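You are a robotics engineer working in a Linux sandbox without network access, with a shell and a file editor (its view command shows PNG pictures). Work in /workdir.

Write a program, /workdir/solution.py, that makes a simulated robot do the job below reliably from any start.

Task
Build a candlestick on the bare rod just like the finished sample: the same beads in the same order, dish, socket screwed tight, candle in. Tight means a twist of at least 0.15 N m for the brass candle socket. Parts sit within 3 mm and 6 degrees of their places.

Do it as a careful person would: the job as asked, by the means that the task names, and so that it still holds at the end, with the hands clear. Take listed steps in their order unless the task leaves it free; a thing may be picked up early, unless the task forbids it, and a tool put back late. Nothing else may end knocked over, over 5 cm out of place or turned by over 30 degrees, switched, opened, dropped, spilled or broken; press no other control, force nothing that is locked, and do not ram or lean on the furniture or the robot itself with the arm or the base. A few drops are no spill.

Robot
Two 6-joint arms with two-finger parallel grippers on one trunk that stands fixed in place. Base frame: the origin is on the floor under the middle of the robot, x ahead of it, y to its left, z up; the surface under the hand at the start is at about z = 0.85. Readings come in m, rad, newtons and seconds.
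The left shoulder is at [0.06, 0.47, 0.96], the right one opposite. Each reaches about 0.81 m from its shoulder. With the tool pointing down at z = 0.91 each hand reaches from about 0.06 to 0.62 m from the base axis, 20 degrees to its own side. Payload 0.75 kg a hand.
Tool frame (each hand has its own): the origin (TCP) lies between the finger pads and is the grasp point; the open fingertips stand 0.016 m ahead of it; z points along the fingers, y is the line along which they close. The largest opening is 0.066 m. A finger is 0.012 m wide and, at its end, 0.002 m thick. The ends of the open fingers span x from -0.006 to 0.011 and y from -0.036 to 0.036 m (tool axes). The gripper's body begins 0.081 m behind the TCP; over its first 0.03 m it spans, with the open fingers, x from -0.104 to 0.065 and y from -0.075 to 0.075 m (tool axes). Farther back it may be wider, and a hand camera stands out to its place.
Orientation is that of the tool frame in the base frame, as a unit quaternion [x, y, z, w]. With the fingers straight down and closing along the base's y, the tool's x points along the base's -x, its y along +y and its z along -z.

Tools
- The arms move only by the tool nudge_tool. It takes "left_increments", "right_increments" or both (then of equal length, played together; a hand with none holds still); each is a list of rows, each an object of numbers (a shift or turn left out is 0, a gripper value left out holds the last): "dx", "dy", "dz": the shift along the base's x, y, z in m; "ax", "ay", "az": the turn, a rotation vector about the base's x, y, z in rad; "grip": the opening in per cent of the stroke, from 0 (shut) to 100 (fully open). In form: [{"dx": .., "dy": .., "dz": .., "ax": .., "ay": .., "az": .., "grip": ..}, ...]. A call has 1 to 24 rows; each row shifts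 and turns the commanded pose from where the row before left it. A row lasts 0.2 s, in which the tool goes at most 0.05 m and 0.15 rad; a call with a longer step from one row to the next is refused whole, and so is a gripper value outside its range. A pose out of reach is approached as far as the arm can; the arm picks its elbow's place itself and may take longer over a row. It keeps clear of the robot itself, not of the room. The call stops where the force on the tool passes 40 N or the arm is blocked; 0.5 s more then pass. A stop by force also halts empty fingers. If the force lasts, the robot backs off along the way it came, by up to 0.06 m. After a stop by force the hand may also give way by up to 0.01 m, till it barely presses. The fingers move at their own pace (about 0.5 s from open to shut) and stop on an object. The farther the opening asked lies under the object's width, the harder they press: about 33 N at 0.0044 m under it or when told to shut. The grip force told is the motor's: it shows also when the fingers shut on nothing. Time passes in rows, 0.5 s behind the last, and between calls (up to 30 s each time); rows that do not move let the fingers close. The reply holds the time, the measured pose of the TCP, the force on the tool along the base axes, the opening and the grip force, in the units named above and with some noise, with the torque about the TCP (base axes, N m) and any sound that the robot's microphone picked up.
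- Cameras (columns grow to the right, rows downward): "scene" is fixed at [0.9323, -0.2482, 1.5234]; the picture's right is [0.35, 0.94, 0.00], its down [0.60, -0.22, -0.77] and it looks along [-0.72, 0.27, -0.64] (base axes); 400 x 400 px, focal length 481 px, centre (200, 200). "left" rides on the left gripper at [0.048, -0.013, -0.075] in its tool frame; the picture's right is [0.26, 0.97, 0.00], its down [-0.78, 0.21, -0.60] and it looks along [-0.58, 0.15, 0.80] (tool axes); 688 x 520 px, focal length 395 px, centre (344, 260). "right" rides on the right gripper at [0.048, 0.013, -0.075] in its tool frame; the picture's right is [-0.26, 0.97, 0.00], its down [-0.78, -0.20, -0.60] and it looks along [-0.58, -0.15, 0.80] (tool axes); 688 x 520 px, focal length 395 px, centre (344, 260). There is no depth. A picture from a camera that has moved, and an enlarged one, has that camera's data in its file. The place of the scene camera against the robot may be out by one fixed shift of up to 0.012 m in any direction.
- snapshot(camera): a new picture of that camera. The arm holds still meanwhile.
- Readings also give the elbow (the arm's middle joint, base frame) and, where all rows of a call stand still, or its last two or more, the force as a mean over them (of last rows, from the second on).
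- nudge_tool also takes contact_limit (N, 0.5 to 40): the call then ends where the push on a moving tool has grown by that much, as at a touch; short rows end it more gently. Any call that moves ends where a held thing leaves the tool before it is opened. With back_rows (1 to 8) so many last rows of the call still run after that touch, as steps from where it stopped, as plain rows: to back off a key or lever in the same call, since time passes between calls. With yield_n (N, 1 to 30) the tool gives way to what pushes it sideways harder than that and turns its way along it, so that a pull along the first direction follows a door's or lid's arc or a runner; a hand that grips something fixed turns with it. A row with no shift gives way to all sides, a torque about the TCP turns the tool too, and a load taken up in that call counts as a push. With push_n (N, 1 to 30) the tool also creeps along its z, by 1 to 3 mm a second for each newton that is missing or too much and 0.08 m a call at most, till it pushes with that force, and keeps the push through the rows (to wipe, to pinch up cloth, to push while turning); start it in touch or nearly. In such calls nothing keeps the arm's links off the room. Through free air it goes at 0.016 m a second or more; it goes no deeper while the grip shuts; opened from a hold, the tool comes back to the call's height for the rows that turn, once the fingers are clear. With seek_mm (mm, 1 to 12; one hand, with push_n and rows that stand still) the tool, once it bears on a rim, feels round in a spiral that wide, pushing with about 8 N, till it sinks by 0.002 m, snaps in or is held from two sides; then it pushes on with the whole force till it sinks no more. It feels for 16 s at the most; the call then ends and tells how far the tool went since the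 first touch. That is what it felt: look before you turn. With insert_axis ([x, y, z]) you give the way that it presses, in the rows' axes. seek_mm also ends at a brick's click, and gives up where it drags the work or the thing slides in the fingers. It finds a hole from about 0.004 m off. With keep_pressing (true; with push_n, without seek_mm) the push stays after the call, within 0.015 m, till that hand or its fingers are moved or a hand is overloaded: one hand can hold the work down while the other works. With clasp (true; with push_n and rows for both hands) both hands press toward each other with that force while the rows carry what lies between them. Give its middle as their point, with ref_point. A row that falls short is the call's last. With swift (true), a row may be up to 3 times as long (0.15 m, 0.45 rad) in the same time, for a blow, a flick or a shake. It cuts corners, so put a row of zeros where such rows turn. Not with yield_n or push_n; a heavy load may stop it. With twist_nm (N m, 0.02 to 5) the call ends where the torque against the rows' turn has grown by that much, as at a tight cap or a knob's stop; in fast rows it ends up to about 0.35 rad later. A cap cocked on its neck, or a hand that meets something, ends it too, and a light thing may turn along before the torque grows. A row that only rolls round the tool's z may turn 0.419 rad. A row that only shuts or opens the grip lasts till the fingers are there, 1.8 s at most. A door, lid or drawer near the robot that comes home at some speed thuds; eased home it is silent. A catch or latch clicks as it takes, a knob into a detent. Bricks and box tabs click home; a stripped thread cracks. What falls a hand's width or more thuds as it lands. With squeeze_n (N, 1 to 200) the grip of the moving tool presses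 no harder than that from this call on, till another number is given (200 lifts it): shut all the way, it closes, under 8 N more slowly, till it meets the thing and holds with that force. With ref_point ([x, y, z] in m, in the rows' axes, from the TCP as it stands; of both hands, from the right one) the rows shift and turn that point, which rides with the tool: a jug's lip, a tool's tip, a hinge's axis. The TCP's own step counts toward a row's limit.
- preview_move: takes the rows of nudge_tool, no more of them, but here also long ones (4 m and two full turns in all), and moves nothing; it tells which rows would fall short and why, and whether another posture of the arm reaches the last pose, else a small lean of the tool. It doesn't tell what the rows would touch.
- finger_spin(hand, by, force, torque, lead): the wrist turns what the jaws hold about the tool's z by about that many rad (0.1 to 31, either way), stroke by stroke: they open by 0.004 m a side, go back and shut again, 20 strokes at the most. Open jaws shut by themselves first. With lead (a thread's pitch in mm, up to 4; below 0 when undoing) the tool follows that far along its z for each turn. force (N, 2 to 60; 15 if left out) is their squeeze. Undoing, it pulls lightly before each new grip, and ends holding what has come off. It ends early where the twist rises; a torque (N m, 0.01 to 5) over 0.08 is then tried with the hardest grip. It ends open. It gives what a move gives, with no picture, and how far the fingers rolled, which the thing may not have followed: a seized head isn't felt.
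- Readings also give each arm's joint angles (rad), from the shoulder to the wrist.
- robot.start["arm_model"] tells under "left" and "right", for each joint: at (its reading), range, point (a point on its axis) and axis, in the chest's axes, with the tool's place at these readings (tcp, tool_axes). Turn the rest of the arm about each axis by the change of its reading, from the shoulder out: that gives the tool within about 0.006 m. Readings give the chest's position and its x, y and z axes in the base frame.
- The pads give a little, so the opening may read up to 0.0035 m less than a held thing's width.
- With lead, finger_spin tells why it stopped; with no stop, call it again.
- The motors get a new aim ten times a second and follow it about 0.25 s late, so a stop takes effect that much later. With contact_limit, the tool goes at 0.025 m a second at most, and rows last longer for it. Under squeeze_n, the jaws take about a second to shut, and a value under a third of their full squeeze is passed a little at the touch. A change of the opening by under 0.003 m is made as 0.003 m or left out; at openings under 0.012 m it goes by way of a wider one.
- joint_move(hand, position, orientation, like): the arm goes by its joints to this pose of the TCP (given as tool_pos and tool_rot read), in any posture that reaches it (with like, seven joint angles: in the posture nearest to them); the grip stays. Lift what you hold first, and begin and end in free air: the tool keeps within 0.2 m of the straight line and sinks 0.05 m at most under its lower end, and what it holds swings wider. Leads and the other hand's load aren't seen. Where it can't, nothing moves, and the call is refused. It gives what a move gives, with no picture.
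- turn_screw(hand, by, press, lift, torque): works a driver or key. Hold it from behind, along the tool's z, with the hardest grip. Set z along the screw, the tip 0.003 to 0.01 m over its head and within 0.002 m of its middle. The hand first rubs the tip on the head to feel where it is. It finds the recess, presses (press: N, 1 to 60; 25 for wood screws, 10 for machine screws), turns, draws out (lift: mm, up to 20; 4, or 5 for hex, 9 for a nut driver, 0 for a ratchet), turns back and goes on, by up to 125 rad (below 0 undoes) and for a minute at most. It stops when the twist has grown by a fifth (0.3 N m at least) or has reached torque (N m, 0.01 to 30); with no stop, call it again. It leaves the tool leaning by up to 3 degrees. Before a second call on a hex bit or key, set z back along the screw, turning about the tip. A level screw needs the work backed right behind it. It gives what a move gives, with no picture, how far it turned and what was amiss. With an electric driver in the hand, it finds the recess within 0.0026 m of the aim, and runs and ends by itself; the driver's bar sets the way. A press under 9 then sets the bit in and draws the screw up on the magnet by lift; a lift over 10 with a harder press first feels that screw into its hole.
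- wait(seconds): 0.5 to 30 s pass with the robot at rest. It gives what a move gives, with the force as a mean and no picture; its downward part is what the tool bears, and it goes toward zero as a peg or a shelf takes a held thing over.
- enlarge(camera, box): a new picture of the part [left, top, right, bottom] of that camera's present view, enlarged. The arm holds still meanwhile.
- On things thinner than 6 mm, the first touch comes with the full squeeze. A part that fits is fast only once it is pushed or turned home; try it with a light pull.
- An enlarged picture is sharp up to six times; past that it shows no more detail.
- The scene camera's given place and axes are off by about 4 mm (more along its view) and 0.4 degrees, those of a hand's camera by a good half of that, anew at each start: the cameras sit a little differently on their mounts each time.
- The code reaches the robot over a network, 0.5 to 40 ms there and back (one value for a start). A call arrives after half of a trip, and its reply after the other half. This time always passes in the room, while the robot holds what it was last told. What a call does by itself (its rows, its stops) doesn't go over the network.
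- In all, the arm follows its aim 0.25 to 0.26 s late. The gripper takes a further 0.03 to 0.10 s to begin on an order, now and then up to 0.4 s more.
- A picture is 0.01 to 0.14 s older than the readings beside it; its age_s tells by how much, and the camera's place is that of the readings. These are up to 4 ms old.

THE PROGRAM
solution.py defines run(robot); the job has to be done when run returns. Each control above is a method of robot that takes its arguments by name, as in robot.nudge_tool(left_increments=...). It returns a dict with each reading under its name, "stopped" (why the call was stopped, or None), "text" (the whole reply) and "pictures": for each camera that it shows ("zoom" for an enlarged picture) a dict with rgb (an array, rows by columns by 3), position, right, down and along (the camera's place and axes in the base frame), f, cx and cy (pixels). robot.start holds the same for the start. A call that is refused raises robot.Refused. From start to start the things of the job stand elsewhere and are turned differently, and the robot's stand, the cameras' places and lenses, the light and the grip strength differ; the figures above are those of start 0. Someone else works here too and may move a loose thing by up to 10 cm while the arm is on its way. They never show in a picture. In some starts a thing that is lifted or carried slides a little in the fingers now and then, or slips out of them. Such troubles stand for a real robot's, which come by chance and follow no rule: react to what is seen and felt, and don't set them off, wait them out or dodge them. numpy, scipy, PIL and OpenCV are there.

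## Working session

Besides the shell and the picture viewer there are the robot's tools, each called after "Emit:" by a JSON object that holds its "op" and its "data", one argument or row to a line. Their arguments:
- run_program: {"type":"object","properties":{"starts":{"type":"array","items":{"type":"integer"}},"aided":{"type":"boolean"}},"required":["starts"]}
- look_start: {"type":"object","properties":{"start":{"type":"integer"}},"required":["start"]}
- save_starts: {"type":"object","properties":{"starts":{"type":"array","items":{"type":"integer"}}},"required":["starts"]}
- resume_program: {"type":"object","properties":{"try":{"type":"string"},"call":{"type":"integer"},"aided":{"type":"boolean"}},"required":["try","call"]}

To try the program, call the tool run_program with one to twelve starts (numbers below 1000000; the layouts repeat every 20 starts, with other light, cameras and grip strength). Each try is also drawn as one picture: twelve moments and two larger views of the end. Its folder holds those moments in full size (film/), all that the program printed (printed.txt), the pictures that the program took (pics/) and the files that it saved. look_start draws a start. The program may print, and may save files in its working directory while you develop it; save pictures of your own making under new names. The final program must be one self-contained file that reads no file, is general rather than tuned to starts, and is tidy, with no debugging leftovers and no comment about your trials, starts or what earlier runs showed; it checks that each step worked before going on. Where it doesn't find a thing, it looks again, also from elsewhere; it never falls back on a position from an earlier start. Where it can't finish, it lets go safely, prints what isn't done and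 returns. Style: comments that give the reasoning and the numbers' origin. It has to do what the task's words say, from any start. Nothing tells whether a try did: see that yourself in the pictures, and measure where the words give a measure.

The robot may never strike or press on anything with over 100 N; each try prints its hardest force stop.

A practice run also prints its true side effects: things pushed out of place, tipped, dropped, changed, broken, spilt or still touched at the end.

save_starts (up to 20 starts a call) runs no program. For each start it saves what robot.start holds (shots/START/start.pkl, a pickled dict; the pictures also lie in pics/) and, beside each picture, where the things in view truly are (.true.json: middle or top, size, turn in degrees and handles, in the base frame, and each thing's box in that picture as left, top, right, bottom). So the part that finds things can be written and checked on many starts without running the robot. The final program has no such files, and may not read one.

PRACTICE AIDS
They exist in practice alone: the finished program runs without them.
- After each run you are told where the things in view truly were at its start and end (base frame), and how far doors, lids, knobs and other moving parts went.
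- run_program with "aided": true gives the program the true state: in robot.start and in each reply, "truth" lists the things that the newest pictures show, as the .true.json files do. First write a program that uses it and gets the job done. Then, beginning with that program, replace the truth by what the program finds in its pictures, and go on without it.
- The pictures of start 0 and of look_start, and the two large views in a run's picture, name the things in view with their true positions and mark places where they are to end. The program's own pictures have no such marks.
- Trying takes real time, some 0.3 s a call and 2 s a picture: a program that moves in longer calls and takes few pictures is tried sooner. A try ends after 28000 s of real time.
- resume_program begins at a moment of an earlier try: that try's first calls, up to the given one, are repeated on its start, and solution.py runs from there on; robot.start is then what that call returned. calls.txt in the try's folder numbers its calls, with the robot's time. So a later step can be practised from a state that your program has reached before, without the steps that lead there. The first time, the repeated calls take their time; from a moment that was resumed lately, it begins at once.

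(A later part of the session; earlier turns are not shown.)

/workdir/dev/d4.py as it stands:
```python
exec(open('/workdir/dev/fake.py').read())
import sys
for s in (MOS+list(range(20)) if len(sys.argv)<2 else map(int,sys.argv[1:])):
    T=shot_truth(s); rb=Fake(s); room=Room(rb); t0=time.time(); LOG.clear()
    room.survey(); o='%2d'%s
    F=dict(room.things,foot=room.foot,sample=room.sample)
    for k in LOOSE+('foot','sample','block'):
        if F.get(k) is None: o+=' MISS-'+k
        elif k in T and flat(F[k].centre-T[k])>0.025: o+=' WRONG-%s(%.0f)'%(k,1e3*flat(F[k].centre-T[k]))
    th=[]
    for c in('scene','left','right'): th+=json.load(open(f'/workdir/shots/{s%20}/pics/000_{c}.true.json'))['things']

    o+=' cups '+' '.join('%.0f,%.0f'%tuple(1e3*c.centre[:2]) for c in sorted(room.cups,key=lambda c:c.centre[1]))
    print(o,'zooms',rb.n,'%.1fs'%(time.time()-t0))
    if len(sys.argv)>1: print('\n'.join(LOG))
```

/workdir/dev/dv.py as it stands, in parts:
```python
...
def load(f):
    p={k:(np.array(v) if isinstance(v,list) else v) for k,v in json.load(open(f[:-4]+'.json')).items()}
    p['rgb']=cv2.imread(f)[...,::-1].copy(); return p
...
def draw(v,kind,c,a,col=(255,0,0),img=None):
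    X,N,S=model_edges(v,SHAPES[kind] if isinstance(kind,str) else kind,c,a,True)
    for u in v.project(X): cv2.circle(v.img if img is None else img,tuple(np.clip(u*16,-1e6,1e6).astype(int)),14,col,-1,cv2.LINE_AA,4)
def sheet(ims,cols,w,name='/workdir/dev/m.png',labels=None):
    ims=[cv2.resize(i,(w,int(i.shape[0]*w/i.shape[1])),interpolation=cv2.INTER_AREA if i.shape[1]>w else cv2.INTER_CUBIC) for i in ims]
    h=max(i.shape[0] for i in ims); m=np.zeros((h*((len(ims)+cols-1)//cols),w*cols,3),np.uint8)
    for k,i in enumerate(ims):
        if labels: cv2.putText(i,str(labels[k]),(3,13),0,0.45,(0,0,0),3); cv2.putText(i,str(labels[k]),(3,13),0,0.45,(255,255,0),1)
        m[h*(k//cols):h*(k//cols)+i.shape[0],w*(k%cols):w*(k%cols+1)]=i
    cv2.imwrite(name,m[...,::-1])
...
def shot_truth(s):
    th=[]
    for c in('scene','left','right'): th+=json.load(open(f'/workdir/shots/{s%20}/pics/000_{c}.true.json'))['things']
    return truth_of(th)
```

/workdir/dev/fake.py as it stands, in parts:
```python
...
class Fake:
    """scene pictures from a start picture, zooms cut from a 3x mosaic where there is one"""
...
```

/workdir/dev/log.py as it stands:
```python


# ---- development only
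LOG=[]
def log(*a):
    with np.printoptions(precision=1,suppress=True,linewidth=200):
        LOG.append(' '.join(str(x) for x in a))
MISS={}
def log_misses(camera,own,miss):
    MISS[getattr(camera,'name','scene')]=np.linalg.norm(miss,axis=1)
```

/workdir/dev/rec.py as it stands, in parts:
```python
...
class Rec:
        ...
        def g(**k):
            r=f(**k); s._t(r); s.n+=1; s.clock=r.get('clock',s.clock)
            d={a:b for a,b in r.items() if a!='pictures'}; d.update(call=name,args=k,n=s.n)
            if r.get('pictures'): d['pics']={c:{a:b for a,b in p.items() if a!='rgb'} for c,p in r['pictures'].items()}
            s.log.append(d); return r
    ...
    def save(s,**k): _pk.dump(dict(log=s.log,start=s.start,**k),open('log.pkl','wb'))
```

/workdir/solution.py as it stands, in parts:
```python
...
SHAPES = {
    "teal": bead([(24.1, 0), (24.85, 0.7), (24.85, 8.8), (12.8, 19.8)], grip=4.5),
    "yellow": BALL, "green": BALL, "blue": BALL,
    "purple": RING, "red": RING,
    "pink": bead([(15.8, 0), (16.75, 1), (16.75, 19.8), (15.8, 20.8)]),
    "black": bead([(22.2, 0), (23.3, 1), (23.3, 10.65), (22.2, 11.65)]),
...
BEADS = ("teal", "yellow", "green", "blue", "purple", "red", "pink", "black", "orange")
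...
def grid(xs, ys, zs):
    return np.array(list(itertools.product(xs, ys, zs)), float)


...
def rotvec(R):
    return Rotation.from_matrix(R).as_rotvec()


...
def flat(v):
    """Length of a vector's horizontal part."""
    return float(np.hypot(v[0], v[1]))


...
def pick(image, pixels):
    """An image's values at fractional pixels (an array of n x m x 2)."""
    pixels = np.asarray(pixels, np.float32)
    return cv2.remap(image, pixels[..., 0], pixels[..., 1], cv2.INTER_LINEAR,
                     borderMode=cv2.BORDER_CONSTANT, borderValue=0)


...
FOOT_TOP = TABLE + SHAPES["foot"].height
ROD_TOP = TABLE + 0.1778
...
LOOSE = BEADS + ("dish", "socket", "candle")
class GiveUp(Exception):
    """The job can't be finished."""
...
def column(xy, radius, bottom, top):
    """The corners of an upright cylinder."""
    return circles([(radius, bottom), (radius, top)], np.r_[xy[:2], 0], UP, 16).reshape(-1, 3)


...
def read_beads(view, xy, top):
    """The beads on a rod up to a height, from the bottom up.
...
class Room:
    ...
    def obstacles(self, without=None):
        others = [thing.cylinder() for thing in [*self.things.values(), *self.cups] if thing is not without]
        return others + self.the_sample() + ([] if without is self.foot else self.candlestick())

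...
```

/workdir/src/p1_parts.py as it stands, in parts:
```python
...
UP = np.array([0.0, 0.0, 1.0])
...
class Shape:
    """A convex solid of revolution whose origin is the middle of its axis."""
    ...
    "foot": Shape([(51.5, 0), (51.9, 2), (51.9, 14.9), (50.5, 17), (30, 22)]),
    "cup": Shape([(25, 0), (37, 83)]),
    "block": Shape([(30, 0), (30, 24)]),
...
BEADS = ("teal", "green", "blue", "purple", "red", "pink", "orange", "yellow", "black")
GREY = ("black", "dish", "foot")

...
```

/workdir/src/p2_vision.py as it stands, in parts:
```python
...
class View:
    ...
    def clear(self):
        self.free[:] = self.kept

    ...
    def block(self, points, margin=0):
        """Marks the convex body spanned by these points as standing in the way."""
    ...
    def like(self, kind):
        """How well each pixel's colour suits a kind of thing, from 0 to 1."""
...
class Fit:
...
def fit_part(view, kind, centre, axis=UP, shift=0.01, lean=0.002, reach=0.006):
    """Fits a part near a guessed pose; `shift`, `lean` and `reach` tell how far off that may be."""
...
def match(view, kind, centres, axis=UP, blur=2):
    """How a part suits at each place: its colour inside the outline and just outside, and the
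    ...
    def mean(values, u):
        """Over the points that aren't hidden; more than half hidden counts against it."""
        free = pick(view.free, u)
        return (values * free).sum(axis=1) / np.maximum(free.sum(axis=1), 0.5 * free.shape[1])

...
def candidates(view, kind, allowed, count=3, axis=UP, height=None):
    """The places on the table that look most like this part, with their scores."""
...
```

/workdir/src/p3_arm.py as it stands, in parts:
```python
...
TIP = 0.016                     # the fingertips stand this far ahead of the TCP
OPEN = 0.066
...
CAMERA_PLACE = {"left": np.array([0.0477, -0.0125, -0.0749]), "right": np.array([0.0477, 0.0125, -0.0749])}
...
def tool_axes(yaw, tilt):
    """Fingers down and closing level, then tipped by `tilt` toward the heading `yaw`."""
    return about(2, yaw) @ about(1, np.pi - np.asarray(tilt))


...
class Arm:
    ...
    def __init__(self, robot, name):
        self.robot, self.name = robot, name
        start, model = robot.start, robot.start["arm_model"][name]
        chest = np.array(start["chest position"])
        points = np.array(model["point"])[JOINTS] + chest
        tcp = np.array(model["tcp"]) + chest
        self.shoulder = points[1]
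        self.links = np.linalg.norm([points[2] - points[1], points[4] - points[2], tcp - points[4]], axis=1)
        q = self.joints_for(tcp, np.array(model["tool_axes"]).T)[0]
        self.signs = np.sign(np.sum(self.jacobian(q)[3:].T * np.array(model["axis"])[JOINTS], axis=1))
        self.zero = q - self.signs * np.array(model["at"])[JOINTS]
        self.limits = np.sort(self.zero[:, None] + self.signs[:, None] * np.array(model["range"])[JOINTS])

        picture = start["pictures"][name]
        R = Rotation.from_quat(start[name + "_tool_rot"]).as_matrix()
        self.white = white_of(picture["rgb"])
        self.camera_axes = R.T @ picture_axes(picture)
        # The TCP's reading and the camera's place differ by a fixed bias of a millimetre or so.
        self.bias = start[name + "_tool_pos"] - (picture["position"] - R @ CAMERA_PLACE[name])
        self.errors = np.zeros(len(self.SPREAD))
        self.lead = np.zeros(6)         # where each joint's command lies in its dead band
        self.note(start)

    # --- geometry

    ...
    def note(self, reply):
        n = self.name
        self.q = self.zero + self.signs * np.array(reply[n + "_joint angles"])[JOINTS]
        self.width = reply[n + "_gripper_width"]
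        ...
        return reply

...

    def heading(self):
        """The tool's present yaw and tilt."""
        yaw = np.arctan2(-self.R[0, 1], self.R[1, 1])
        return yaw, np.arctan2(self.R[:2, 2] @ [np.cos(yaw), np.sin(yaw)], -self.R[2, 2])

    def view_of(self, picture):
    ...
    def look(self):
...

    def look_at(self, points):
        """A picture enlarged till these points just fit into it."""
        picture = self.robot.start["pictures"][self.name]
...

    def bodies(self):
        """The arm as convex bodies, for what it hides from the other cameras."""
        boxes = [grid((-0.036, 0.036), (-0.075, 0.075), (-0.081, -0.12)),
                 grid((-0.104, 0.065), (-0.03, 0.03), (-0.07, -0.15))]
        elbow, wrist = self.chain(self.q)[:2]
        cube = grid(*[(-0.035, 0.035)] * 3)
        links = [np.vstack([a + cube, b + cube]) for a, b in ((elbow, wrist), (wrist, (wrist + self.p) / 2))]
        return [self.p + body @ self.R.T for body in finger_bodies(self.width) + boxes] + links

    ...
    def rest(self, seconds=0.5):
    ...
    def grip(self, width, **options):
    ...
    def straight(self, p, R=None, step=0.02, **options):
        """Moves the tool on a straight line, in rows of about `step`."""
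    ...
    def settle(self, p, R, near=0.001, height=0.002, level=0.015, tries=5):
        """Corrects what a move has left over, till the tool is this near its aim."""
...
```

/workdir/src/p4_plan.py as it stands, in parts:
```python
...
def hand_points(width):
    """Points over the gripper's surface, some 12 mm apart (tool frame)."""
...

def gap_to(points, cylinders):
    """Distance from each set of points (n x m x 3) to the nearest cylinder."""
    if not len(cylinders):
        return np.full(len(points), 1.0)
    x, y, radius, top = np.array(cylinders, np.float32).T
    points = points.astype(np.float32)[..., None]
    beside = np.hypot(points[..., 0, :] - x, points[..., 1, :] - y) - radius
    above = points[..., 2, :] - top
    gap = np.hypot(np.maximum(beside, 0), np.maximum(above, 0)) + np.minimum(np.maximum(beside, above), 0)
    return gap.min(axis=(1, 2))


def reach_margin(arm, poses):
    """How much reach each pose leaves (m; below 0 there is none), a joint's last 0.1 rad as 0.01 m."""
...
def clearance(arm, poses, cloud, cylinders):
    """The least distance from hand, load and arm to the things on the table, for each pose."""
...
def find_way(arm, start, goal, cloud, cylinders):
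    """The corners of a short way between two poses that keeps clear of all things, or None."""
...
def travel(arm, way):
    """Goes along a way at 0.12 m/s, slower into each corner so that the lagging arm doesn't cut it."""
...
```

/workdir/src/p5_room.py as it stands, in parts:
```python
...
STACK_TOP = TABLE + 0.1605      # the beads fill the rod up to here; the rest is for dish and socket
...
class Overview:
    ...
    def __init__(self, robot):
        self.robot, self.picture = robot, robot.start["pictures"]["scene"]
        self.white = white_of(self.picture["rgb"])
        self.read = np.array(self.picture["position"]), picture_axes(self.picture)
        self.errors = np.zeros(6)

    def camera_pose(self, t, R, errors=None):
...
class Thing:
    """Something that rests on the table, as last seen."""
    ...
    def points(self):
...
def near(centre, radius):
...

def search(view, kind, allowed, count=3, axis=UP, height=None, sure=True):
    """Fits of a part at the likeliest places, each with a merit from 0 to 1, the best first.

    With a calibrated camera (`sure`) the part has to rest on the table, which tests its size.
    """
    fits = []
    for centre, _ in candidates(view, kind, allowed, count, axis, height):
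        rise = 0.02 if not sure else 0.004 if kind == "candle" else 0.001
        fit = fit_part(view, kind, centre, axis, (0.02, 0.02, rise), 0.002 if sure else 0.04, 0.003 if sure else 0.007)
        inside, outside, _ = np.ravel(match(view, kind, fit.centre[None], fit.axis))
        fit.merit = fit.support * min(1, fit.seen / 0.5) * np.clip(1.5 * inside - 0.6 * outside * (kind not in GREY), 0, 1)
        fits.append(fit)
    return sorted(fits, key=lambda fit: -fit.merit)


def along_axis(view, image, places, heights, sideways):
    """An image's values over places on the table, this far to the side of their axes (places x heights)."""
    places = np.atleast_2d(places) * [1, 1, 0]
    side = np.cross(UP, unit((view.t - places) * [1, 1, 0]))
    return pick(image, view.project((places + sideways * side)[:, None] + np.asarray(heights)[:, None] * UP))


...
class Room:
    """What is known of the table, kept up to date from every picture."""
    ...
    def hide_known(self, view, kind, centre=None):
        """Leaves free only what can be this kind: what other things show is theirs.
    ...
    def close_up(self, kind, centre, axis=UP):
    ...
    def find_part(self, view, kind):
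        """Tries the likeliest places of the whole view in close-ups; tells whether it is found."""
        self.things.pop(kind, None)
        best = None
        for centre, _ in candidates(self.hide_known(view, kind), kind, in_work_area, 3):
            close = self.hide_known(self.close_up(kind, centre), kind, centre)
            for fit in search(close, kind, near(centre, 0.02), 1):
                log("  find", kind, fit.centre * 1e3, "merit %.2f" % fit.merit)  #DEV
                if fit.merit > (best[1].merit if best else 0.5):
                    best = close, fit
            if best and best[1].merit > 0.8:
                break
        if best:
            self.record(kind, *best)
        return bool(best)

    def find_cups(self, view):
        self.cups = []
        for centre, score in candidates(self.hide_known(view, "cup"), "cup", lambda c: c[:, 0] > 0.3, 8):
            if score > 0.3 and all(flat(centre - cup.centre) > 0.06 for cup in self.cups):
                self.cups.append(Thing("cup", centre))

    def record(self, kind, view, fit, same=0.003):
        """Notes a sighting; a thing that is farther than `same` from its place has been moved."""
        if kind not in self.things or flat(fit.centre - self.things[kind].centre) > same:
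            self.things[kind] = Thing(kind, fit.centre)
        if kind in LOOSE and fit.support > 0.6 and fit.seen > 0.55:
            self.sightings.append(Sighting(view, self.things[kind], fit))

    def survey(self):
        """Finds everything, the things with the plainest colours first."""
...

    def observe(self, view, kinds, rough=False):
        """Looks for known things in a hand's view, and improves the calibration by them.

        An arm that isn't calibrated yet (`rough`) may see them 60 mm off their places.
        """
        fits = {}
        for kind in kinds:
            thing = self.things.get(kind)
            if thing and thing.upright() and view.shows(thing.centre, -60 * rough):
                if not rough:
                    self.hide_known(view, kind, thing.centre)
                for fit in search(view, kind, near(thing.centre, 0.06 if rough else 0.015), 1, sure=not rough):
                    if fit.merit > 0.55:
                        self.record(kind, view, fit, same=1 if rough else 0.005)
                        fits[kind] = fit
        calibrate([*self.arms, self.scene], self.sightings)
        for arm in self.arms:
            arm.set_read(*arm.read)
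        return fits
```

```bash
cd /workdir; cat > dev/d5.py <<'E'
exec(open('/workdir/dev/fake.py').read())
import sys
ims=[];lab=[]
for a in sys.argv[1:]:
    s,k=a.split(':'); s=int(s)
    T=shot_truth(s); rb=Fake(s); room=Room(rb); LOG.clear(); room.survey()
    print(s,k,T[k]*1e3); print('\n'.join(l for l in LOG if k in l))
    v=room.hide_known(room.close_up(k,T[k]),k,T[k])
    im=np.clip(v.rgb*230,0,255).astype(np.uint8); im[v.free==0]=im[v.free==0]//2+np.uint8([0,0,100])
    for f in search(v,k,near(T[k],0.03),1):
        draw(v,k,f.centre,f.axis,img=im); print('   direct m%.2f sup%.2f seen%.2f'%(f.merit,f.support,f.seen),np.ravel(match(v,k,f.centre[None],f.axis)))
    ims+=[im,np.repeat((v.like(k)*255).astype(np.uint8)[...,None],3,2)]; lab+=[a,'']
sheet(ims,6,260,labels=lab)
E
python3 dev/d5.py 27:dish 28:dish 34:dish 38:dish 34:socket 36:teal 39:candle 20:dish 21:socket
```

```text
27 dish [306. 162. 854.]
  find dish [287.9 164.9 854.1] merit 0.45
   direct m0.46 sup0.46 seen1.00 [0.9  0.   0.52]
28 dish [487.  76. 855.]
  find dish [479.3  74.5 854.1] merit 0.34
   direct m0.35 sup0.35 seen1.00 [0.89 0.   0.4 ]
34 dish [451. 187. 855.]
  find dish [454.7 186.3 854.1] merit 0.33
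   direct m0.31 sup0.31 seen1.00 [0.9  0.   0.35]
38 dish [482. 108. 855.]
  find dish [473.8 108.5 854.1] merit 0.33
   direct m0.35 sup0.35 seen1.00 [0.96 0.   0.34]
34 socket [ 492. -237.  865.]
  find socket [ 494.6 -243.8  865.4] merit 0.47
  find socket [ 494.6 -243.8  865.4] merit 0.48
  find socket [ 480.3 -128.5  865.4] merit 0.06
   direct m0.49 sup0.49 seen1.00 [0.81 0.   0.68]
36 teal [ 430. -305.  860.]
  find teal [ 420.2 -302.4  859.9] merit 0.44
   direct m0.47 sup0.47 seen1.00 [1.   0.   0.55]
39 candle [ 380. -210.  896.]
  find candle [ 367.9 -205.9  890. ] merit 0.49
  find candle [682.3 -87.6 890. ] merit 0.29
  find candle [683.3  12.2 890. ] merit 0.15
   direct m0.48 sup0.48 seen1.00 [0.87 0.   0.37]
20 dish [441. 135. 855.]
  find dish [430.6 133.5 854.2] merit 0.74
  find dish [690.2 150.7 854.1] merit 0.11
   direct m0.73 sup0.73 seen0.83 [0.88 0.   0.5 ]
21 socket [ 332. -234.  865.]
  find socket [ 321.4 -236.9  865.4] merit 0.89
   direct m0.89 sup0.89 seen1.00 [0.8 0.  0.8]
```

```bash
cd /workdir; python3 - <<'E'
s=open('src/p5_room.py').read()
old=s[s.index("def search("):s.index("def along_axis")]
new='''def search(view, kind, allowed, count=3, axis=UP, height=None):
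    """Fits of a part at the likeliest places, each with a merit from 0 to 1, the best first.

    With a calibrated camera the part has to rest on the table, which tests its size.
    """
    fits = []
    for centre, _ in candidates(view, kind, allowed, count, axis, height):
        if view.camera.calibrated:
            fit = fit_part(view, kind, centre, axis, (0.02, 0.02, 0.005 if kind == "candle" else 0.0015), 0.004, 0.003)
        else:
            fit = fit_part(view, kind, centre, axis, 0.02, 0.04, 0.006)
        inside, outside, _ = np.ravel(match(view, kind, fit.centre[None], fit.axis))
        fit.merit = fit.support * min(1, fit.seen / 0.5) * np.clip(1.5 * inside - 0.6 * outside * (kind not in GREY), 0, 1)
        # Its direction is known far better than its distance, which the table's height gives.
        if not (view.camera.calibrated and kind == "candle"):
            fit.centre = view.t + (fit.centre - view.t) * (centre[2] - view.t[2]) / (fit.centre[2] - view.t[2])
        fits.append(fit)
    return sorted(fits, key=lambda fit: -fit.merit)


'''
s=s.replace(old,new)
s=s.replace("        self.errors = np.zeros(6)\n","        self.errors, self.calibrated = np.zeros(6), False\n")
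s=s.replace("def observe(self, view, kinds, rough=False):","def observe(self, view, kinds):")
s=s.replace('''        An arm that isn't calibrated yet (`rough`) may see them 60 mm off their places.
        """
        fits = {}
''','''        An arm that isn't calibrated yet may see them 60 mm off their places.
        """
        fits, rough = {}, not view.camera.calibrated
''')
s=s.replace(", 1, sure=not rough)",", 1)")
open('src/p5_room.py','w').write(s)
s=open('src/p3_arm.py').read()
s=s.replace("        self.errors = np.zeros(len(self.SPREAD))\n","        self.errors, self.calibrated = np.zeros(len(self.SPREAD)), False\n")
open('src/p3_arm.py','w').write(s)
E
python3 dev/d4.py 20 21 27 28 29 34 35 36 38 39 | grep -v find;python3 dev/d5.py 27:dish 28:dish 34:dish 38:dish 34:socket 36:teal 39:candle 20:dish 21:socket
```

```text
20 cups 545,-3 532,92 544,184 533,280 zooms 14 1.2s
21 cups 542,49 533,145 542,237 489,268 534,336 zooms 14 1.3s
27 cups 588,-100 577,-3 588,90 519,132 579,189 517,243 zooms 14 1.2s
28 MISS-dish cups 597,-51 588,47 597,139 zooms 14 1.1s
29 cups 546,55 534,151 549,254 538,340 zooms 16 1.2s
34 cups 605,48 591,142 604,234 594,334 zooms 16 1.2s
35 cups 553,-43 541,52 550,149 539,234 zooms 14 1.1s
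36 cups 593,-48 586,47 597,149 551,223 zooms 16 1.2s
38 MISS-dish cups 596,-47 584,50 593,140 584,232 zooms 14 1.1s
39 MISS-candle cups 555,-47 543,50 551,144 545,243 504,294 zooms 16 1.3s
27 dish [306. 162. 854.]
  find dish [287.4 166.3 854.1] merit 0.81
   direct m0.82 sup0.82 seen1.00 [0.93 0.   0.59]
28 dish [487.  76. 855.]
  find dish [479.1  74.6 854.1] merit 0.36
   direct m0.35 sup0.35 seen1.00 [0.89 0.   0.41]
34 dish [451. 187. 855.]
  find dish [452.2 183.7 854.1] merit 0.91
   direct m0.89 sup0.89 seen1.00 [0.97 0.   0.45]
38 dish [482. 108. 855.]
  find dish [473.3 109.1 854.1] merit 0.35
   direct m0.35 sup0.35 seen1.00 [0.96 0.   0.31]
34 socket [ 492. -237.  865.]
  find socket [ 494.3 -243.6  865.4] merit 0.75
  find socket [ 494.3 -243.6  865.4] merit 0.77
  find socket [ 480.3 -128.4  865.4] merit 0.06
   direct m0.77 sup0.77 seen1.00 [0.8  0.   0.72]
36 teal [ 430. -305.  860.]
  find teal [ 420.5 -302.5  859.9] merit 0.99
   direct m0.99 sup0.99 seen1.00 [1.   0.   0.59]
39 candle [ 380. -210.  896.]
  find candle [ 373.4 -207.   890. ] merit 0.46
  find candle [682.1 -87.6 890. ] merit 0.29
  find candle [682.2   9.3 890. ] merit 0.17
   direct m0.46 sup0.46 seen1.00 [0.74 0.   0.25]
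20 dish [441. 135. 855.]
  find dish [430.7 133.5 854.1] merit 0.83
   direct m0.84 sup0.84 seen0.81 [0.91 0.   0.5 ]
21 socket [ 332. -234.  865.]
  find socket [ 321.6 -236.9  865.4] merit 0.97
   direct m0.96 sup0.96 seen1.00 [0.8  0.   0.79]
```

View /workdir/dev/m.png

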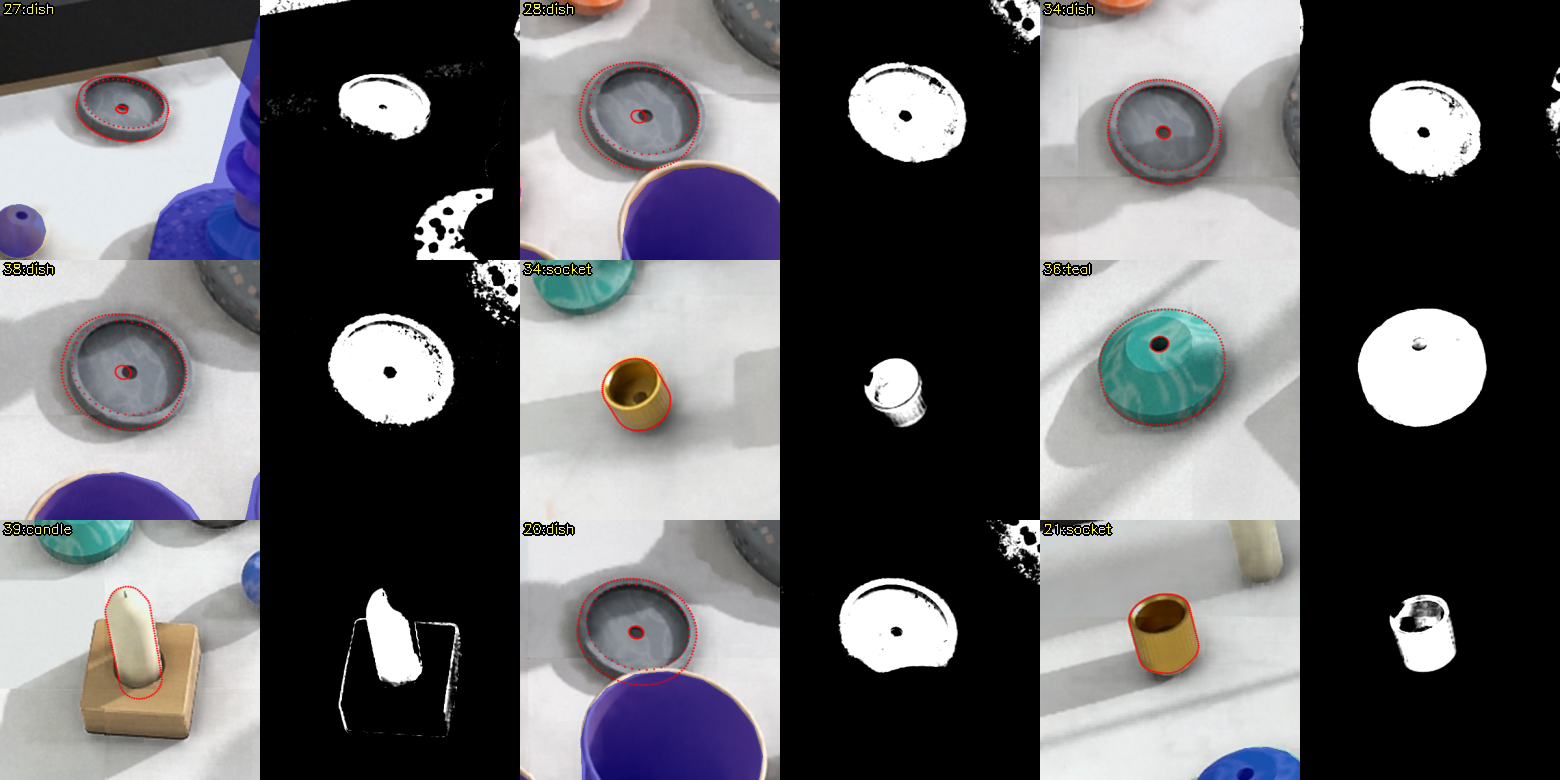

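```bash
cd /workdir; python3 - <<'E'
s=open('src/p1_parts.py').read()
s=s.replace('GREY = ("black", "dish", "foot")','GREY = ("black", "foot")')
s=s.replace('"cup": Shape([(25, 0), (37, 83)]),','"cup": Shape([(26, 0), (38.5, 83)]),')
open('src/p1_parts.py','w').write(s)
s=open('src/p5_room.py').read()
old=s[s.index("    def find_cups("):s.index("    def record(")]
new='''    def find_cups(self, view):
        self.cups = []
        self.hide_known(view, "cup")
        for _ in range(6):
            for centre, score in candidates(view, "cup", lambda centres: centres[:, 0] > 0.3, 1):
                if score > 0.3:
                    self.cups.append(Thing("cup", centre))
                    view.block(self.cups[-1].points(), 2)

'''
s=s.replace(old,new)
s=s.replace("best[1].merit if best else 0.5","best[1].merit if best else 0.35")
open('src/p5_room.py','w').write(s)
E
python3 dev/d4.py | grep -v find;python3 dev/d5.py 27:dish 28:dish 34:dish 38:dish 39:candle 20:dish | grep -v direct
```

```text
20 cups 543,-4 533,94 543,188 534,276 zooms 14 1.3s
21 cups 542,49 533,145 546,240 534,336 zooms 14 1.4s
27 cups 589,-98 577,-3 591,92 578,192 zooms 15 1.2s
28 cups 599,-50 586,46 596,145 zooms 16 1.2s
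29 cups 549,59 539,150 547,251 zooms 16 1.3s
34 cups 603,46 591,142 606,235 594,334 zooms 16 1.3s
35 cups 553,-43 541,52 550,148 543,228 zooms 14 1.2s
36 cups 597,-43 586,54 595,147 zooms 16 1.3s
38 cups 596,-47 584,49 594,143 584,232 zooms 16 1.4s
39 cups 555,-47 543,50 553,148 544,241 zooms 18 1.3s
 0 MISS-candle MISS-socket cups 545,6 536,101 547,197 zooms 21 1.1s
 1 MISS-socket WRONG-dish(472) cups 549,55 539,152 551,249 zooms 23 1.3s
 2 MISS-orange cups 538,15 526,110 538,210 zooms 26 1.4s
 3 cups 646,-93 636,-3 648,99 639,198 zooms 19 1.7s
 4 cups 548,-44 540,54 547,150 zooms 26 1.5s
 5 cups 598,-53 588,41 596,135 zooms 25 1.6s
 6 MISS-dish cups 659,51 651,143 661,242 650,332 zooms 23 2.0s
 7 cups 593,-95 583,0 598,96 592,194 zooms 25 1.4s
 8 cups 598,-54 586,43 597,139 584,238 zooms 24 1.5s
 9 MISS-socket cups 542,56 529,146 539,244 530,342 zooms 23 1.4s
10 cups 544,1 533,99 544,195 zooms 22 1.6s
11 cups 599,42 588,138 598,227 589,322 zooms 20 1.5s
12 cups 559,-53 545,45 556,143 548,232 zooms 20 1.5s
13 MISS-socket MISS-dish cups 551,-96 539,-3 550,94 zooms 24 1.4s
14 MISS-socket cups 598,56 587,151 599,249 589,347 zooms 24 1.2s
15 cups 551,-48 539,47 549,145 534,240 zooms 28 1.4s
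16 cups 597,-51 586,41 597,136 zooms 23 1.4s
17 MISS-socket cups 600,49 595,142 605,240 zooms 23 1.4s
18 cups 596,-51 585,44 595,141 586,221 zooms 24 1.5s
19 MISS-socket cups 547,-48 541,48 554,146 542,243 zooms 22 1.4s
27 dish [306. 162. 854.]
  find dish [286.3 167.6 854.1] merit 0.96
28 dish [487.  76. 855.]
  find dish [478.1  79.5 854.1] merit 0.80
  find dish [152.1 366.7 854.1] merit 0.16
  find dish [152.  346.8 854.1] merit 0.14
34 dish [451. 187. 855.]
  find dish [452.2 183.7 854.1] merit 0.88
38 dish [482. 108. 855.]
  find dish [473.  113.2 854.1] merit 0.77
  find dish [149.4 377.3 854.1] merit 0.13
  find dish [150.1 243.5 854.1] merit 0.16
39 candle [ 380. -210.  896.]
  find candle [ 373.4 -207.   890. ] merit 0.46
  find candle [682.1 -87.6 890. ] merit 0.29
  find candle [682.2   9.3 890. ] merit 0.17
20 dish [441. 135. 855.]
  find dish [430.7 133.5 854.1] merit 0.85
```

```bash
cd /workdir; python3 - <<'E'
s=open('src/p3_arm.py').read()
s=s.replace('''    def heading(self):
        """The tool's present yaw and tilt."""
        yaw = np.arctan2(-self.R[0, 1], self.R[1, 1])
        return yaw, np.arctan2(self.R[:2, 2] @ [np.cos(yaw), np.sin(yaw)], -self.R[2, 2])
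''','''    def pose(self):
        """The tool's present place, yaw and tilt."""
        yaw = np.arctan2(-self.R[0, 1], self.R[1, 1])
        return np.r_[self.p, yaw, np.arctan2(self.R[:2, 2] @ [np.cos(yaw), np.sin(yaw)], -self.R[2, 2])]

    def heading(self, places):
        """The direction in which these places lie from the shoulder."""
        return np.arctan2(places[..., 1] - self.shoulder[1], places[..., 0] - self.shoulder[0])
''')
s=s.replace('''        self.note(start)

    # --- geometry''','''        self.load = None                # the Thing in the fingers, in the tool's frame
        self.note(start)
        self.open_view = self.view_of(picture)

    # --- geometry''')
s=s.replace('''    def bodies(self):''','''    def would_see(self, poses, points):
        """From each pose, which points the camera would see past the open fingers, and how far off."""
        R = tool_axes(poses[:, 3], poses[:, 4])
        local = (points - poses[:, None, :3]) @ R - CAMERA_PLACE[self.name]
        local = local @ self.camera_axes
        pixels = self.open_view.centre + self.open_view.f * local[..., :2] / np.maximum(local[..., 2:], 0.001)
        # 25 px from the fingers and the picture's edge leave room for a part and for errors.
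        free = cv2.erode(self.open_view.kept, np.ones((51, 51)), borderValue=0)
        return pick(free, np.clip(pixels, -9, 9000)) > 0.5, np.linalg.norm(local, axis=2)

    def bodies(self):''')
open('src/p3_arm.py','w').write(s)

s=open('src/p4_plan.py').read()
s=s.replace('''def gap_to(''','''def cloud_of(arm, width=None):
    """The hand's points with those of its load."""
    points = hand_points(arm.width if width is None else width)
    return points if arm.load is None else np.vstack([points, arm.load.points()])


def gap_to(''')
open('src/p4_plan.py','w').write(s)
E
cat > src/p6_job.py <<'E'


# ----------------------------------------------------------------------------------------
# The job.
# ----------------------------------------------------------------------------------------

# Out of the fixed camera's way, with the fingertips higher than the sample.
PARK = {"left": np.array([0.21, 0.36, 1.14, -0.4, 0]), "right": np.array([0.23, -0.38, 1.14, 0.4, 0])}
FINGER_FRONT = 0.0093           # the fingertips reach this far along the tool's x
BODY = 0.081                    # the gripper's body begins this far behind the TCP
HOVER = 0.024                   # a gap at which both cameras see the rod's tip under the widest part


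class Setback(Exception):
    """A step didn't work out; the part has to be found and taken anew."""


def hold_offset(shape, tilt):
    """Where the TCP lies from an upright part's middle: ahead and up.

    The fingers meet a round part on an upright line, and cover most of it when their lowest
    corner lies on that line. They keep 1.8 mm over the table.
    """
    x = FINGER_FRONT * np.clip(tilt / 0.5, 0, 1)
    lowest = TIP * np.cos(tilt) + FINGER_FRONT * np.maximum(np.sin(tilt), 0)
    return x * np.cos(tilt) - TIP * np.sin(tilt), lowest + max(0.0018, shape.grip - 0.007) - shape.height / 2


def holding(shape, centre, yaw, tilt):
    """The poses in which the hand holds an upright part whose middle is at `centre`."""
    yaw, tilt = np.broadcast_arrays(yaw, tilt)
    ahead, up = hold_offset(shape, tilt)
    return np.stack([centre[0] + ahead * np.cos(yaw), centre[1] + ahead * np.sin(yaw), centre[2] + up, yaw, tilt], -1)


def moved(poses, back=0.0, up=0.0, away=0.0):
    """Poses drawn back along the fingers, lifted, and drawn away on the level."""
    poses = np.array(poses, float)
    yaw, tilt = poses[..., 3], poses[..., 4]
    level = away + back * np.sin(tilt)
    poses[..., :3] += np.stack([-level * np.cos(yaw), -level * np.sin(yaw), up + back * np.cos(tilt)], -1)
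    return poses


def place_and_axes(pose):
    return pose[:3], tool_axes(pose[3], pose[4])


def jaw_width(shape):
    """The opening in which a part has 10 mm on each side, as far as the hand opens."""
    return min(OPEN, 2 * shape.radius + 0.02)


class Job:
    def __init__(self, robot):
        self.robot, self.room = robot, Room(robot)
        self.arms = self.room.arms
        self.parked = []

    # --- getting about

    def go(self, arm, goal):
        for other in self.arms:
            if other is not arm:
                self.park(other)
        way = find_way(arm, arm.pose(), goal, cloud_of(arm), self.room.obstacles())
        if way is None:
            raise Setback("no free way")
        self.parked = [other for other in self.parked if other is not arm]
        if travel(arm, way):
            raise Setback("stopped on the way")

    def park(self, arm):
        if arm not in self.parked:
            way = find_way(arm, arm.pose(), PARK[arm.name], cloud_of(arm), self.room.obstacles())
            if way is None or travel(arm, way):
                raise GiveUp("an arm can't get out of the way")
            self.parked.append(arm)

    def clear_view(self):
        """Nothing is known yet, so the hands rise over everything before they draw back."""
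        for arm in self.arms:
            here = arm.pose()
            travel(arm, [here, np.r_[here[:2], 1.15, here[3:]], PARK[arm.name]])
        self.parked = list(self.arms)

    def free_poses(self, arm, z, swing, tilt):
        """Poses at a height with room all round; `swing` is the hand's yaw against the arm's."""
        places = grid(np.arange(0.16, 0.5, 0.02), np.arange(-0.44, 0.45, 0.02), [z])
        poses = np.c_[places, arm.heading(places) + swing, np.full(len(places), tilt)]
        poses = poses[reach_margin(arm, poses) > 0.015]
        return poses[clearance(arm, poses, hand_points(OPEN), self.room.obstacles()) > 0.035]

    def learn_errors(self, arm):
        """Looks at the beads from poses that differ in every joint, to find the arm's errors."""
        been = []
        for z, swing, tilt in ((1.08, 0, 0), (1.06, -0.7, 0.3), (0.98, -0.5, 0.6), (1.06, 0.1, 0.6),
                               (0.99, 0.7, 0.3), (0.98, 0.3, 0)):
            poses = self.free_poses(arm, z, swing, tilt)
            seen, distance = arm.would_see(poses, np.array([t.centre for t in self.room.things.values() if t.kind in BEADS]))
            merit = np.sqrt(np.sum(seen * np.minimum(1, 0.2 / distance), axis=1))
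            for pose in been:
                merit -= 0.5 * np.exp(-np.sum((poses - pose)[:, :2] ** 2, axis=1) / 0.1 ** 2)
            been.append(poses[np.argmax(merit)])
            self.go(arm, been[-1])
            arm.rest()
            fits = self.room.observe(arm.look(), BEADS)
            log("cal", arm.name, been[-1] * 1e3, len(fits), "miss", np.median(MISS.get(arm.name, 0)).round(2), arm.errors[:6] * 1e3)  #DEV
        arm.calibrated = self.room.scene.calibrated = True

    def read_order(self, foot):
        """The beads on a candlestick, read from the side by the nearer hand."""
        points = np.array([np.r_[foot.centre[:2], z] for z in np.linspace(FOOT_TOP, STACK_TOP, 8)])
        arm = min(self.arms, key=lambda arm: flat(arm.shoulder - foot.centre))
        for swing in (0, 0.4, -0.4):
            poses = np.vstack([self.free_poses(arm, z, swing, 0.65) for z in (0.98, 1.01)])
            seen, distance = arm.would_see(poses, points)
            self.go(arm, poses[np.argmax(seen.sum(axis=1) - 10 * np.abs(distance.mean(axis=1) - 0.22))])
            order = read_beads(arm.look(), foot.centre)
            log("order", order)  #DEV
            if order:
                return order
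        return None

    # --- picking up

    def grasps(self, arm, thing, tilts):
        """The best yaw for each tilt at which an arm can take a thing, with its merit."""
        cloud, others = hand_points(jaw_width(thing.shape)), self.room.obstacles(without=thing)
        found = {}
        for tilt in tilts:
            swing = np.arange(-1.35, 1.36, 0.15)
            poses = holding(thing.shape, thing.centre, arm.heading(thing.centre) + swing, tilt)
            stages = [moved(poses, back=back) for back in (0, 0.015, 0.03, 0.05)] + [moved(poses, up=0.04)]
            reach = np.min([reach_margin(arm, stage) for stage in stages], axis=0)
            gap = np.min([clearance(arm, stage, cloud, others) for stage in stages], axis=0)
            merit = np.minimum(gap / 0.015, 1) + 0.5 * np.minimum(reach / 0.03, 1) - 0.2 * np.abs(swing)
            merit[(gap < 0.003) | (reach < 0.006)] = -9
            if merit.max() > -9:
                found[tilt] = merit.max(), poses[np.argmax(merit), 3]
        return found

    def pick_up(self, arm, kind, yaw, tilt):
        thing, shape = self.room.things[kind], SHAPES[kind]
        self.go(arm, moved(holding(shape, thing.centre, yaw, tilt), back=0.05))
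        arm.rest()
        fits = self.room.observe(arm.look(), LOOSE)
        log("pick", kind, arm.name, "yaw %.2f tilt %.2f" % (yaw, tilt), thing.centre * 1e3, kind in fits and (fits[kind].centre - thing.centre) * 1e3, len(fits), "miss", np.median(MISS[arm.name]).round(2))  #DEV
        if kind not in fits or self.room.things[kind] is not thing:
            raise Setback("it isn't where it was")
        arm.grip(jaw_width(shape))
        goal = holding(shape, thing.centre, yaw, tilt)
        for pose, near in ((moved(goal, back=0.03), 0.002), (moved(goal, back=0.006), 0.0015), (goal, 0.001)):
            arm.straight(*place_and_axes(pose), step=0.008)
            e = (arm.p - pose[:3]) * 1e3, rotvec(arm.R @ place_and_axes(pose)[1].T) * 1e3; n = self.robot.n  #DEV
            arm.settle(*place_and_axes(pose), near=near, height=near)
            log("   at", *e, "->", self.robot.n - n, (arm.p - pose[:3]) * 1e3, rotvec(arm.R @ place_and_axes(pose)[1].T) * 1e3)  #DEV
        arm.grip(0, squeeze_n=15)
        arm.rest()
        log("   width %.1f" % (arm.width * 1e3), "of %.1f" % (shape.radius * 2e3), arm.force)  #DEV
        centre = arm.R.T @ (thing.centre - arm.p)
        arm.load = Thing(kind, centre * [1, 0, 1], arm.R.T @ UP)
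        del self.room.things[kind]
        arm.straight(arm.p + 0.04 * UP, step=0.01)
E
cat > dev/mk.sh <<'E'
#!/bin/bash
cd /workdir; cat src/p*.py dev/log.py dev/rec.py "$@" > solution.py; python3 -m py_compile solution.py
E
cat > dev/e8.py <<'E'
def run(robot):
    import traceback
    robot=Rec(robot)
    try:
        job=Job(robot); room=job.room
        job.clear_view(); room.survey()
        for a in job.arms[::-1]: job.learn_errors(a)
        job.read_order(room.sample)
        log('calls',robot.n,robot.clock)
        for k,t in dict(room.things,foot=room.foot,sample=room.sample).items():
            if k in robot.truth: log(k,t.centre*1e3,(t.centre-robot.truth[k]['centre'])[:2]*1e3)
        a=job.arms[1]; t=room.things['teal']; g=job.grasps(a,t,[0.6]); log(g)
        job.pick_up(a,'teal',g[0.6][1],0.6)
        a.look()
        c=np.r_[room.foot.centre[:2],ROD_TOP+HOVER+t.shape.height/2]
        job.go(a,holding(t.shape,c,a.heading(c),0.6)); a.rest(); a.look()
        room.scene.look_at(column(*c[:2],0.035,c[2]+0.02,ROD_TOP-0.02))
        log(a.pose()*1e3,c*1e3)
    except Exception: log(traceback.format_exc()); print('EXC')
    finally:
        robot.save(); open('log.txt','w').write('\n'.join(LOG))
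E
bash dev/mk.sh dev/e8.py
```

```text
(no output)
```

Emit:
{"op": "run_program", "data": {
  "starts": [0],
  "aided": true
}}

```text
start 0: the program ran to its end; ended at 89 s after 72 calls; force stops 0; side effects: bead teal is still touched; picture: runs/011_start0/film.png
truly, at the start (base frame, m): candlestick foot middle [0.35, 0.022, 0.939], turned -86.0 degrees; teal cone bead middle [0.351, -0.186, 0.86], turned -40.0 degrees; yellow ball bead middle [0.26, 0.008, 0.863], turned 159.0 degrees; purple ring bead middle [0.457, -0.054, 0.857], turned -79.0 degrees; pink drum bead middle [0.312, 0.238, 0.861], turned -4.0 degrees; black disc bead middle [0.275, -0.088, 0.856], turned -93.0 degrees; orange spindle bead middle [0.323, 0.142, 0.86], turned -43.0 degrees; green ball bead middle [0.275, -0.231, 0.863], turned -159.0 degrees; grey drip dish middle [0.441, 0.135, 0.855], turned -88.0 degrees; cream candle middle [0.27, -0.177, 0.89], turned 46.0 degrees; brass candle socket middle [0.375, -0.306, 0.865], turned 119.0 degrees; finished sample candlestick middle [0.405, 0.256, 0.98], turned -83.0 degrees; blue ball bead middle [0.356, -0.08, 0.863], turned -90.0 degrees; clean paper cup middle [0.54, 0.285, 0.892], turned -95.0 degrees; candle block middle [0.438, -0.17, 0.862], turned -90.0 degrees; clean paper cup middle [0.55, 0.19, 0.892], turned -40.0 degrees
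truly, at the end (base frame, m): candlestick foot middle [0.35, 0.022, 0.939], turned -86.0 degrees; teal cone bead middle [0.344, 0.031, 1.057], turned -66.0 degrees; yellow ball bead middle [0.26, 0.008, 0.863], turned 159.0 degrees; purple ring bead middle [0.457, -0.054, 0.857], turned -79.0 degrees; pink drum bead middle [0.312, 0.238, 0.861], turned -4.0 degrees; black disc bead middle [0.275, -0.088, 0.856], turned -93.0 degrees; orange spindle bead middle [0.323, 0.142, 0.86], turned -43.0 degrees; green ball bead middle [0.275, -0.231, 0.863], turned -159.0 degrees; grey drip dish middle [0.441, 0.135, 0.855], turned -88.0 degrees; cream candle middle [0.27, -0.177, 0.89], turned 46.0 degrees; brass candle socket middle [0.375, -0.306, 0.865], turned 119.0 degrees; blue ball bead middle [0.356, -0.08, 0.863], turned -90.0 degrees; red ring bead middle [0.452, 0.03, 0.857], turned -90.0 degrees; clean paper cup middle [0.54, 0.095, 0.892], turned -125.0 degrees; finished sample candlestick middle [0.405, 0.256, 0.98], turned -83.0 degrees; clean paper cup middle [0.55, 0.0, 0.892], turned -80.0 degrees
truly, parts that move: scale tare button slides from 0 (shut) to 2 (open) mm: -0 at the start, -0 to -0 on the way, -0 at the end
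```

```bash
cd /workdir; cat runs/011_start0/log.txt | grep -v find; ls runs/011_start0/pics/*.png | tail -5; cat > dev/last.py <<'E'
exec(open('/workdir/dev/dv.py').read())
import sys
d=sorted(glob.glob('/workdir/runs/'+sys.argv[1]))[-1]; fs=sorted(glob.glob(d+'/pics/*.png'))
if sys.argv[2].startswith('-'): fs=fs[int(sys.argv[2]):]
else: fs=[f for n in sys.argv[2].split(',') for f in fs if int(os.path.basename(f).split('_')[0])==int(n)]
sheet([cv2.imread(f)[...,::-1] for f in fs],int(sys.argv[3]) if len(sys.argv)>3 else 3,int(sys.argv[4]) if len(sys.argv)>4 else 500,labels=[os.path.basename(f) for f in fs])
E
python3 dev/last.py 011_start0 -5 3 560
```

```text
cal right [ 220.  -160.  1080.  1093.8    0. ] 9 miss 0.19 [ -4.9  -3.4  -7.4  16.4 -17.8  41.3]
cal right [ 180.   -80.  1060.   571.7  300. ] 7 miss 0.32 [ -6.5  -2.1  -4.6  12.1 -19.5  41.9]
cal right [300.  -20.  980.  580.5 600. ] 4 miss 0.29 [ -5.9  -1.1  -2.6  11.8 -21.3  43.8]
cal right [ 160. -320. 1060. 1082.  600.] 9 miss 0.32 [ -8.   -4.4   1.2  11.7 -24.3  42.4]
cal right [ 280.  -280.   990.  1412.2  300. ] 8 miss 0.34 [ -9.5  -5.5   3.3  10.1 -22.7  41. ]
cal right [ 360.  -160.   980.  1101.6    0. ] 5 miss 0.45 [-10.7  -3.3  -0.1   9.2 -23.   40.6]
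cal left [  240.    140.   1080.  -1070.5     0. ] 8 miss 0.65 [ 0.8  2.8  1.2 -1.6 -3.8  9.2]
cal left [  280.    280.   1060.  -1411.2   300. ] 8 miss 0.56 [-1.2  6.3 -6.7 -8.3  2.7  6.1]
cal left [  200.    340.    980.  -1246.5   600. ] 8 miss 0.56 [-0.6  6.7 -7.3 -8.6  1.5  6.9]
cal left [  220.     20.   1060.  -1128.4   600. ] 5 miss 0.57 [-1.   7.6 -7.2 -7.7 -0.2  7.3]
cal left [ 180.  -100.   990.  -662.7  300. ] 4 miss 0.55 [-0.1  5.3 -6.3 -8.7 -0.1  6.8]
cal left [ 160.   200.   980.  -914.9    0. ] 7 miss 0.64 [-0.8  3.6 -3.3 -9.5  0.5  5.1]
order ['teal', 'yellow', 'purple', 'pink', 'black', 'orange', 'green']
calls 56 67.0
teal [ 353.4 -187.1  859.9] [ 2.4 -1.1]
green [ 277.2 -231.   863. ] [ 2.2 -0. ]
blue [358.3 -80.8 863. ] [ 2.3 -0.8]
purple [459.7 -54.8 857.4] [ 2.7 -0.8]
red [454.6  28.9 857.4] [ 2.6 -1.1]
pink [315.  237.2 860.3] [ 3.  -0.8]
orange [326.  140.5 859.7] [ 3.  -1.5]
yellow [262.5   7.2 863. ] [ 2.5 -0.8]
black [277.2 -88.6 855.8] [ 2.2 -0.6]
candle [ 272.1 -177.5  890. ] [ 2.1 -0.5]
socket [ 377.2 -306.6  865.4] [ 2.2 -0.6]
dish [443.  134.2 854.1] [ 2.  -0.8]
block [ 431.4 -164.3  862. ] [-6.6  5.7]
foot [342.5  30.2 861. ] [-7.5  8.2]
sample [398.3 267.2 861. ] [-6.7 11.2]
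{0.6: (np.float64(1.0466304779052737), np.float64(1.517006812800451))}
pick teal right yaw 1.52 tilt 0.60 [ 353.5 -187.1  859.9] [-0.1 -0.   0. ] 6 miss 0.7
   at [ 0.2 -1.5 -1.3] [-5.9  0.5  1.2] -> 0 [ 0.2 -1.5 -1.3] [-5.9  0.5  1.2]
   at [ 0.5 -0.4  0.6] [-1.2  0.3  2.2] -> 0 [ 0.5 -0.4  0.6] [-1.2  0.3  2.2]
   at [-0.3  0.9 -0.3] [-1.5  0.3  2.1] -> 0 [-0.3  0.9 -0.3] [-1.5  0.3  2.1]
   width 49.3 of 49.7 [-2.5 -1.5  1.6]
[ 345.9   31.9 1066.1 1050.9  584.1] [ 342.5   30.2 1061.7]
runs/011_start0/pics/065_left.png
runs/011_start0/pics/070_right.png
runs/011_start0/pics/080_right.png
runs/011_start0/pics/084_right.png
runs/011_start0/pics/085_zoom.png
```

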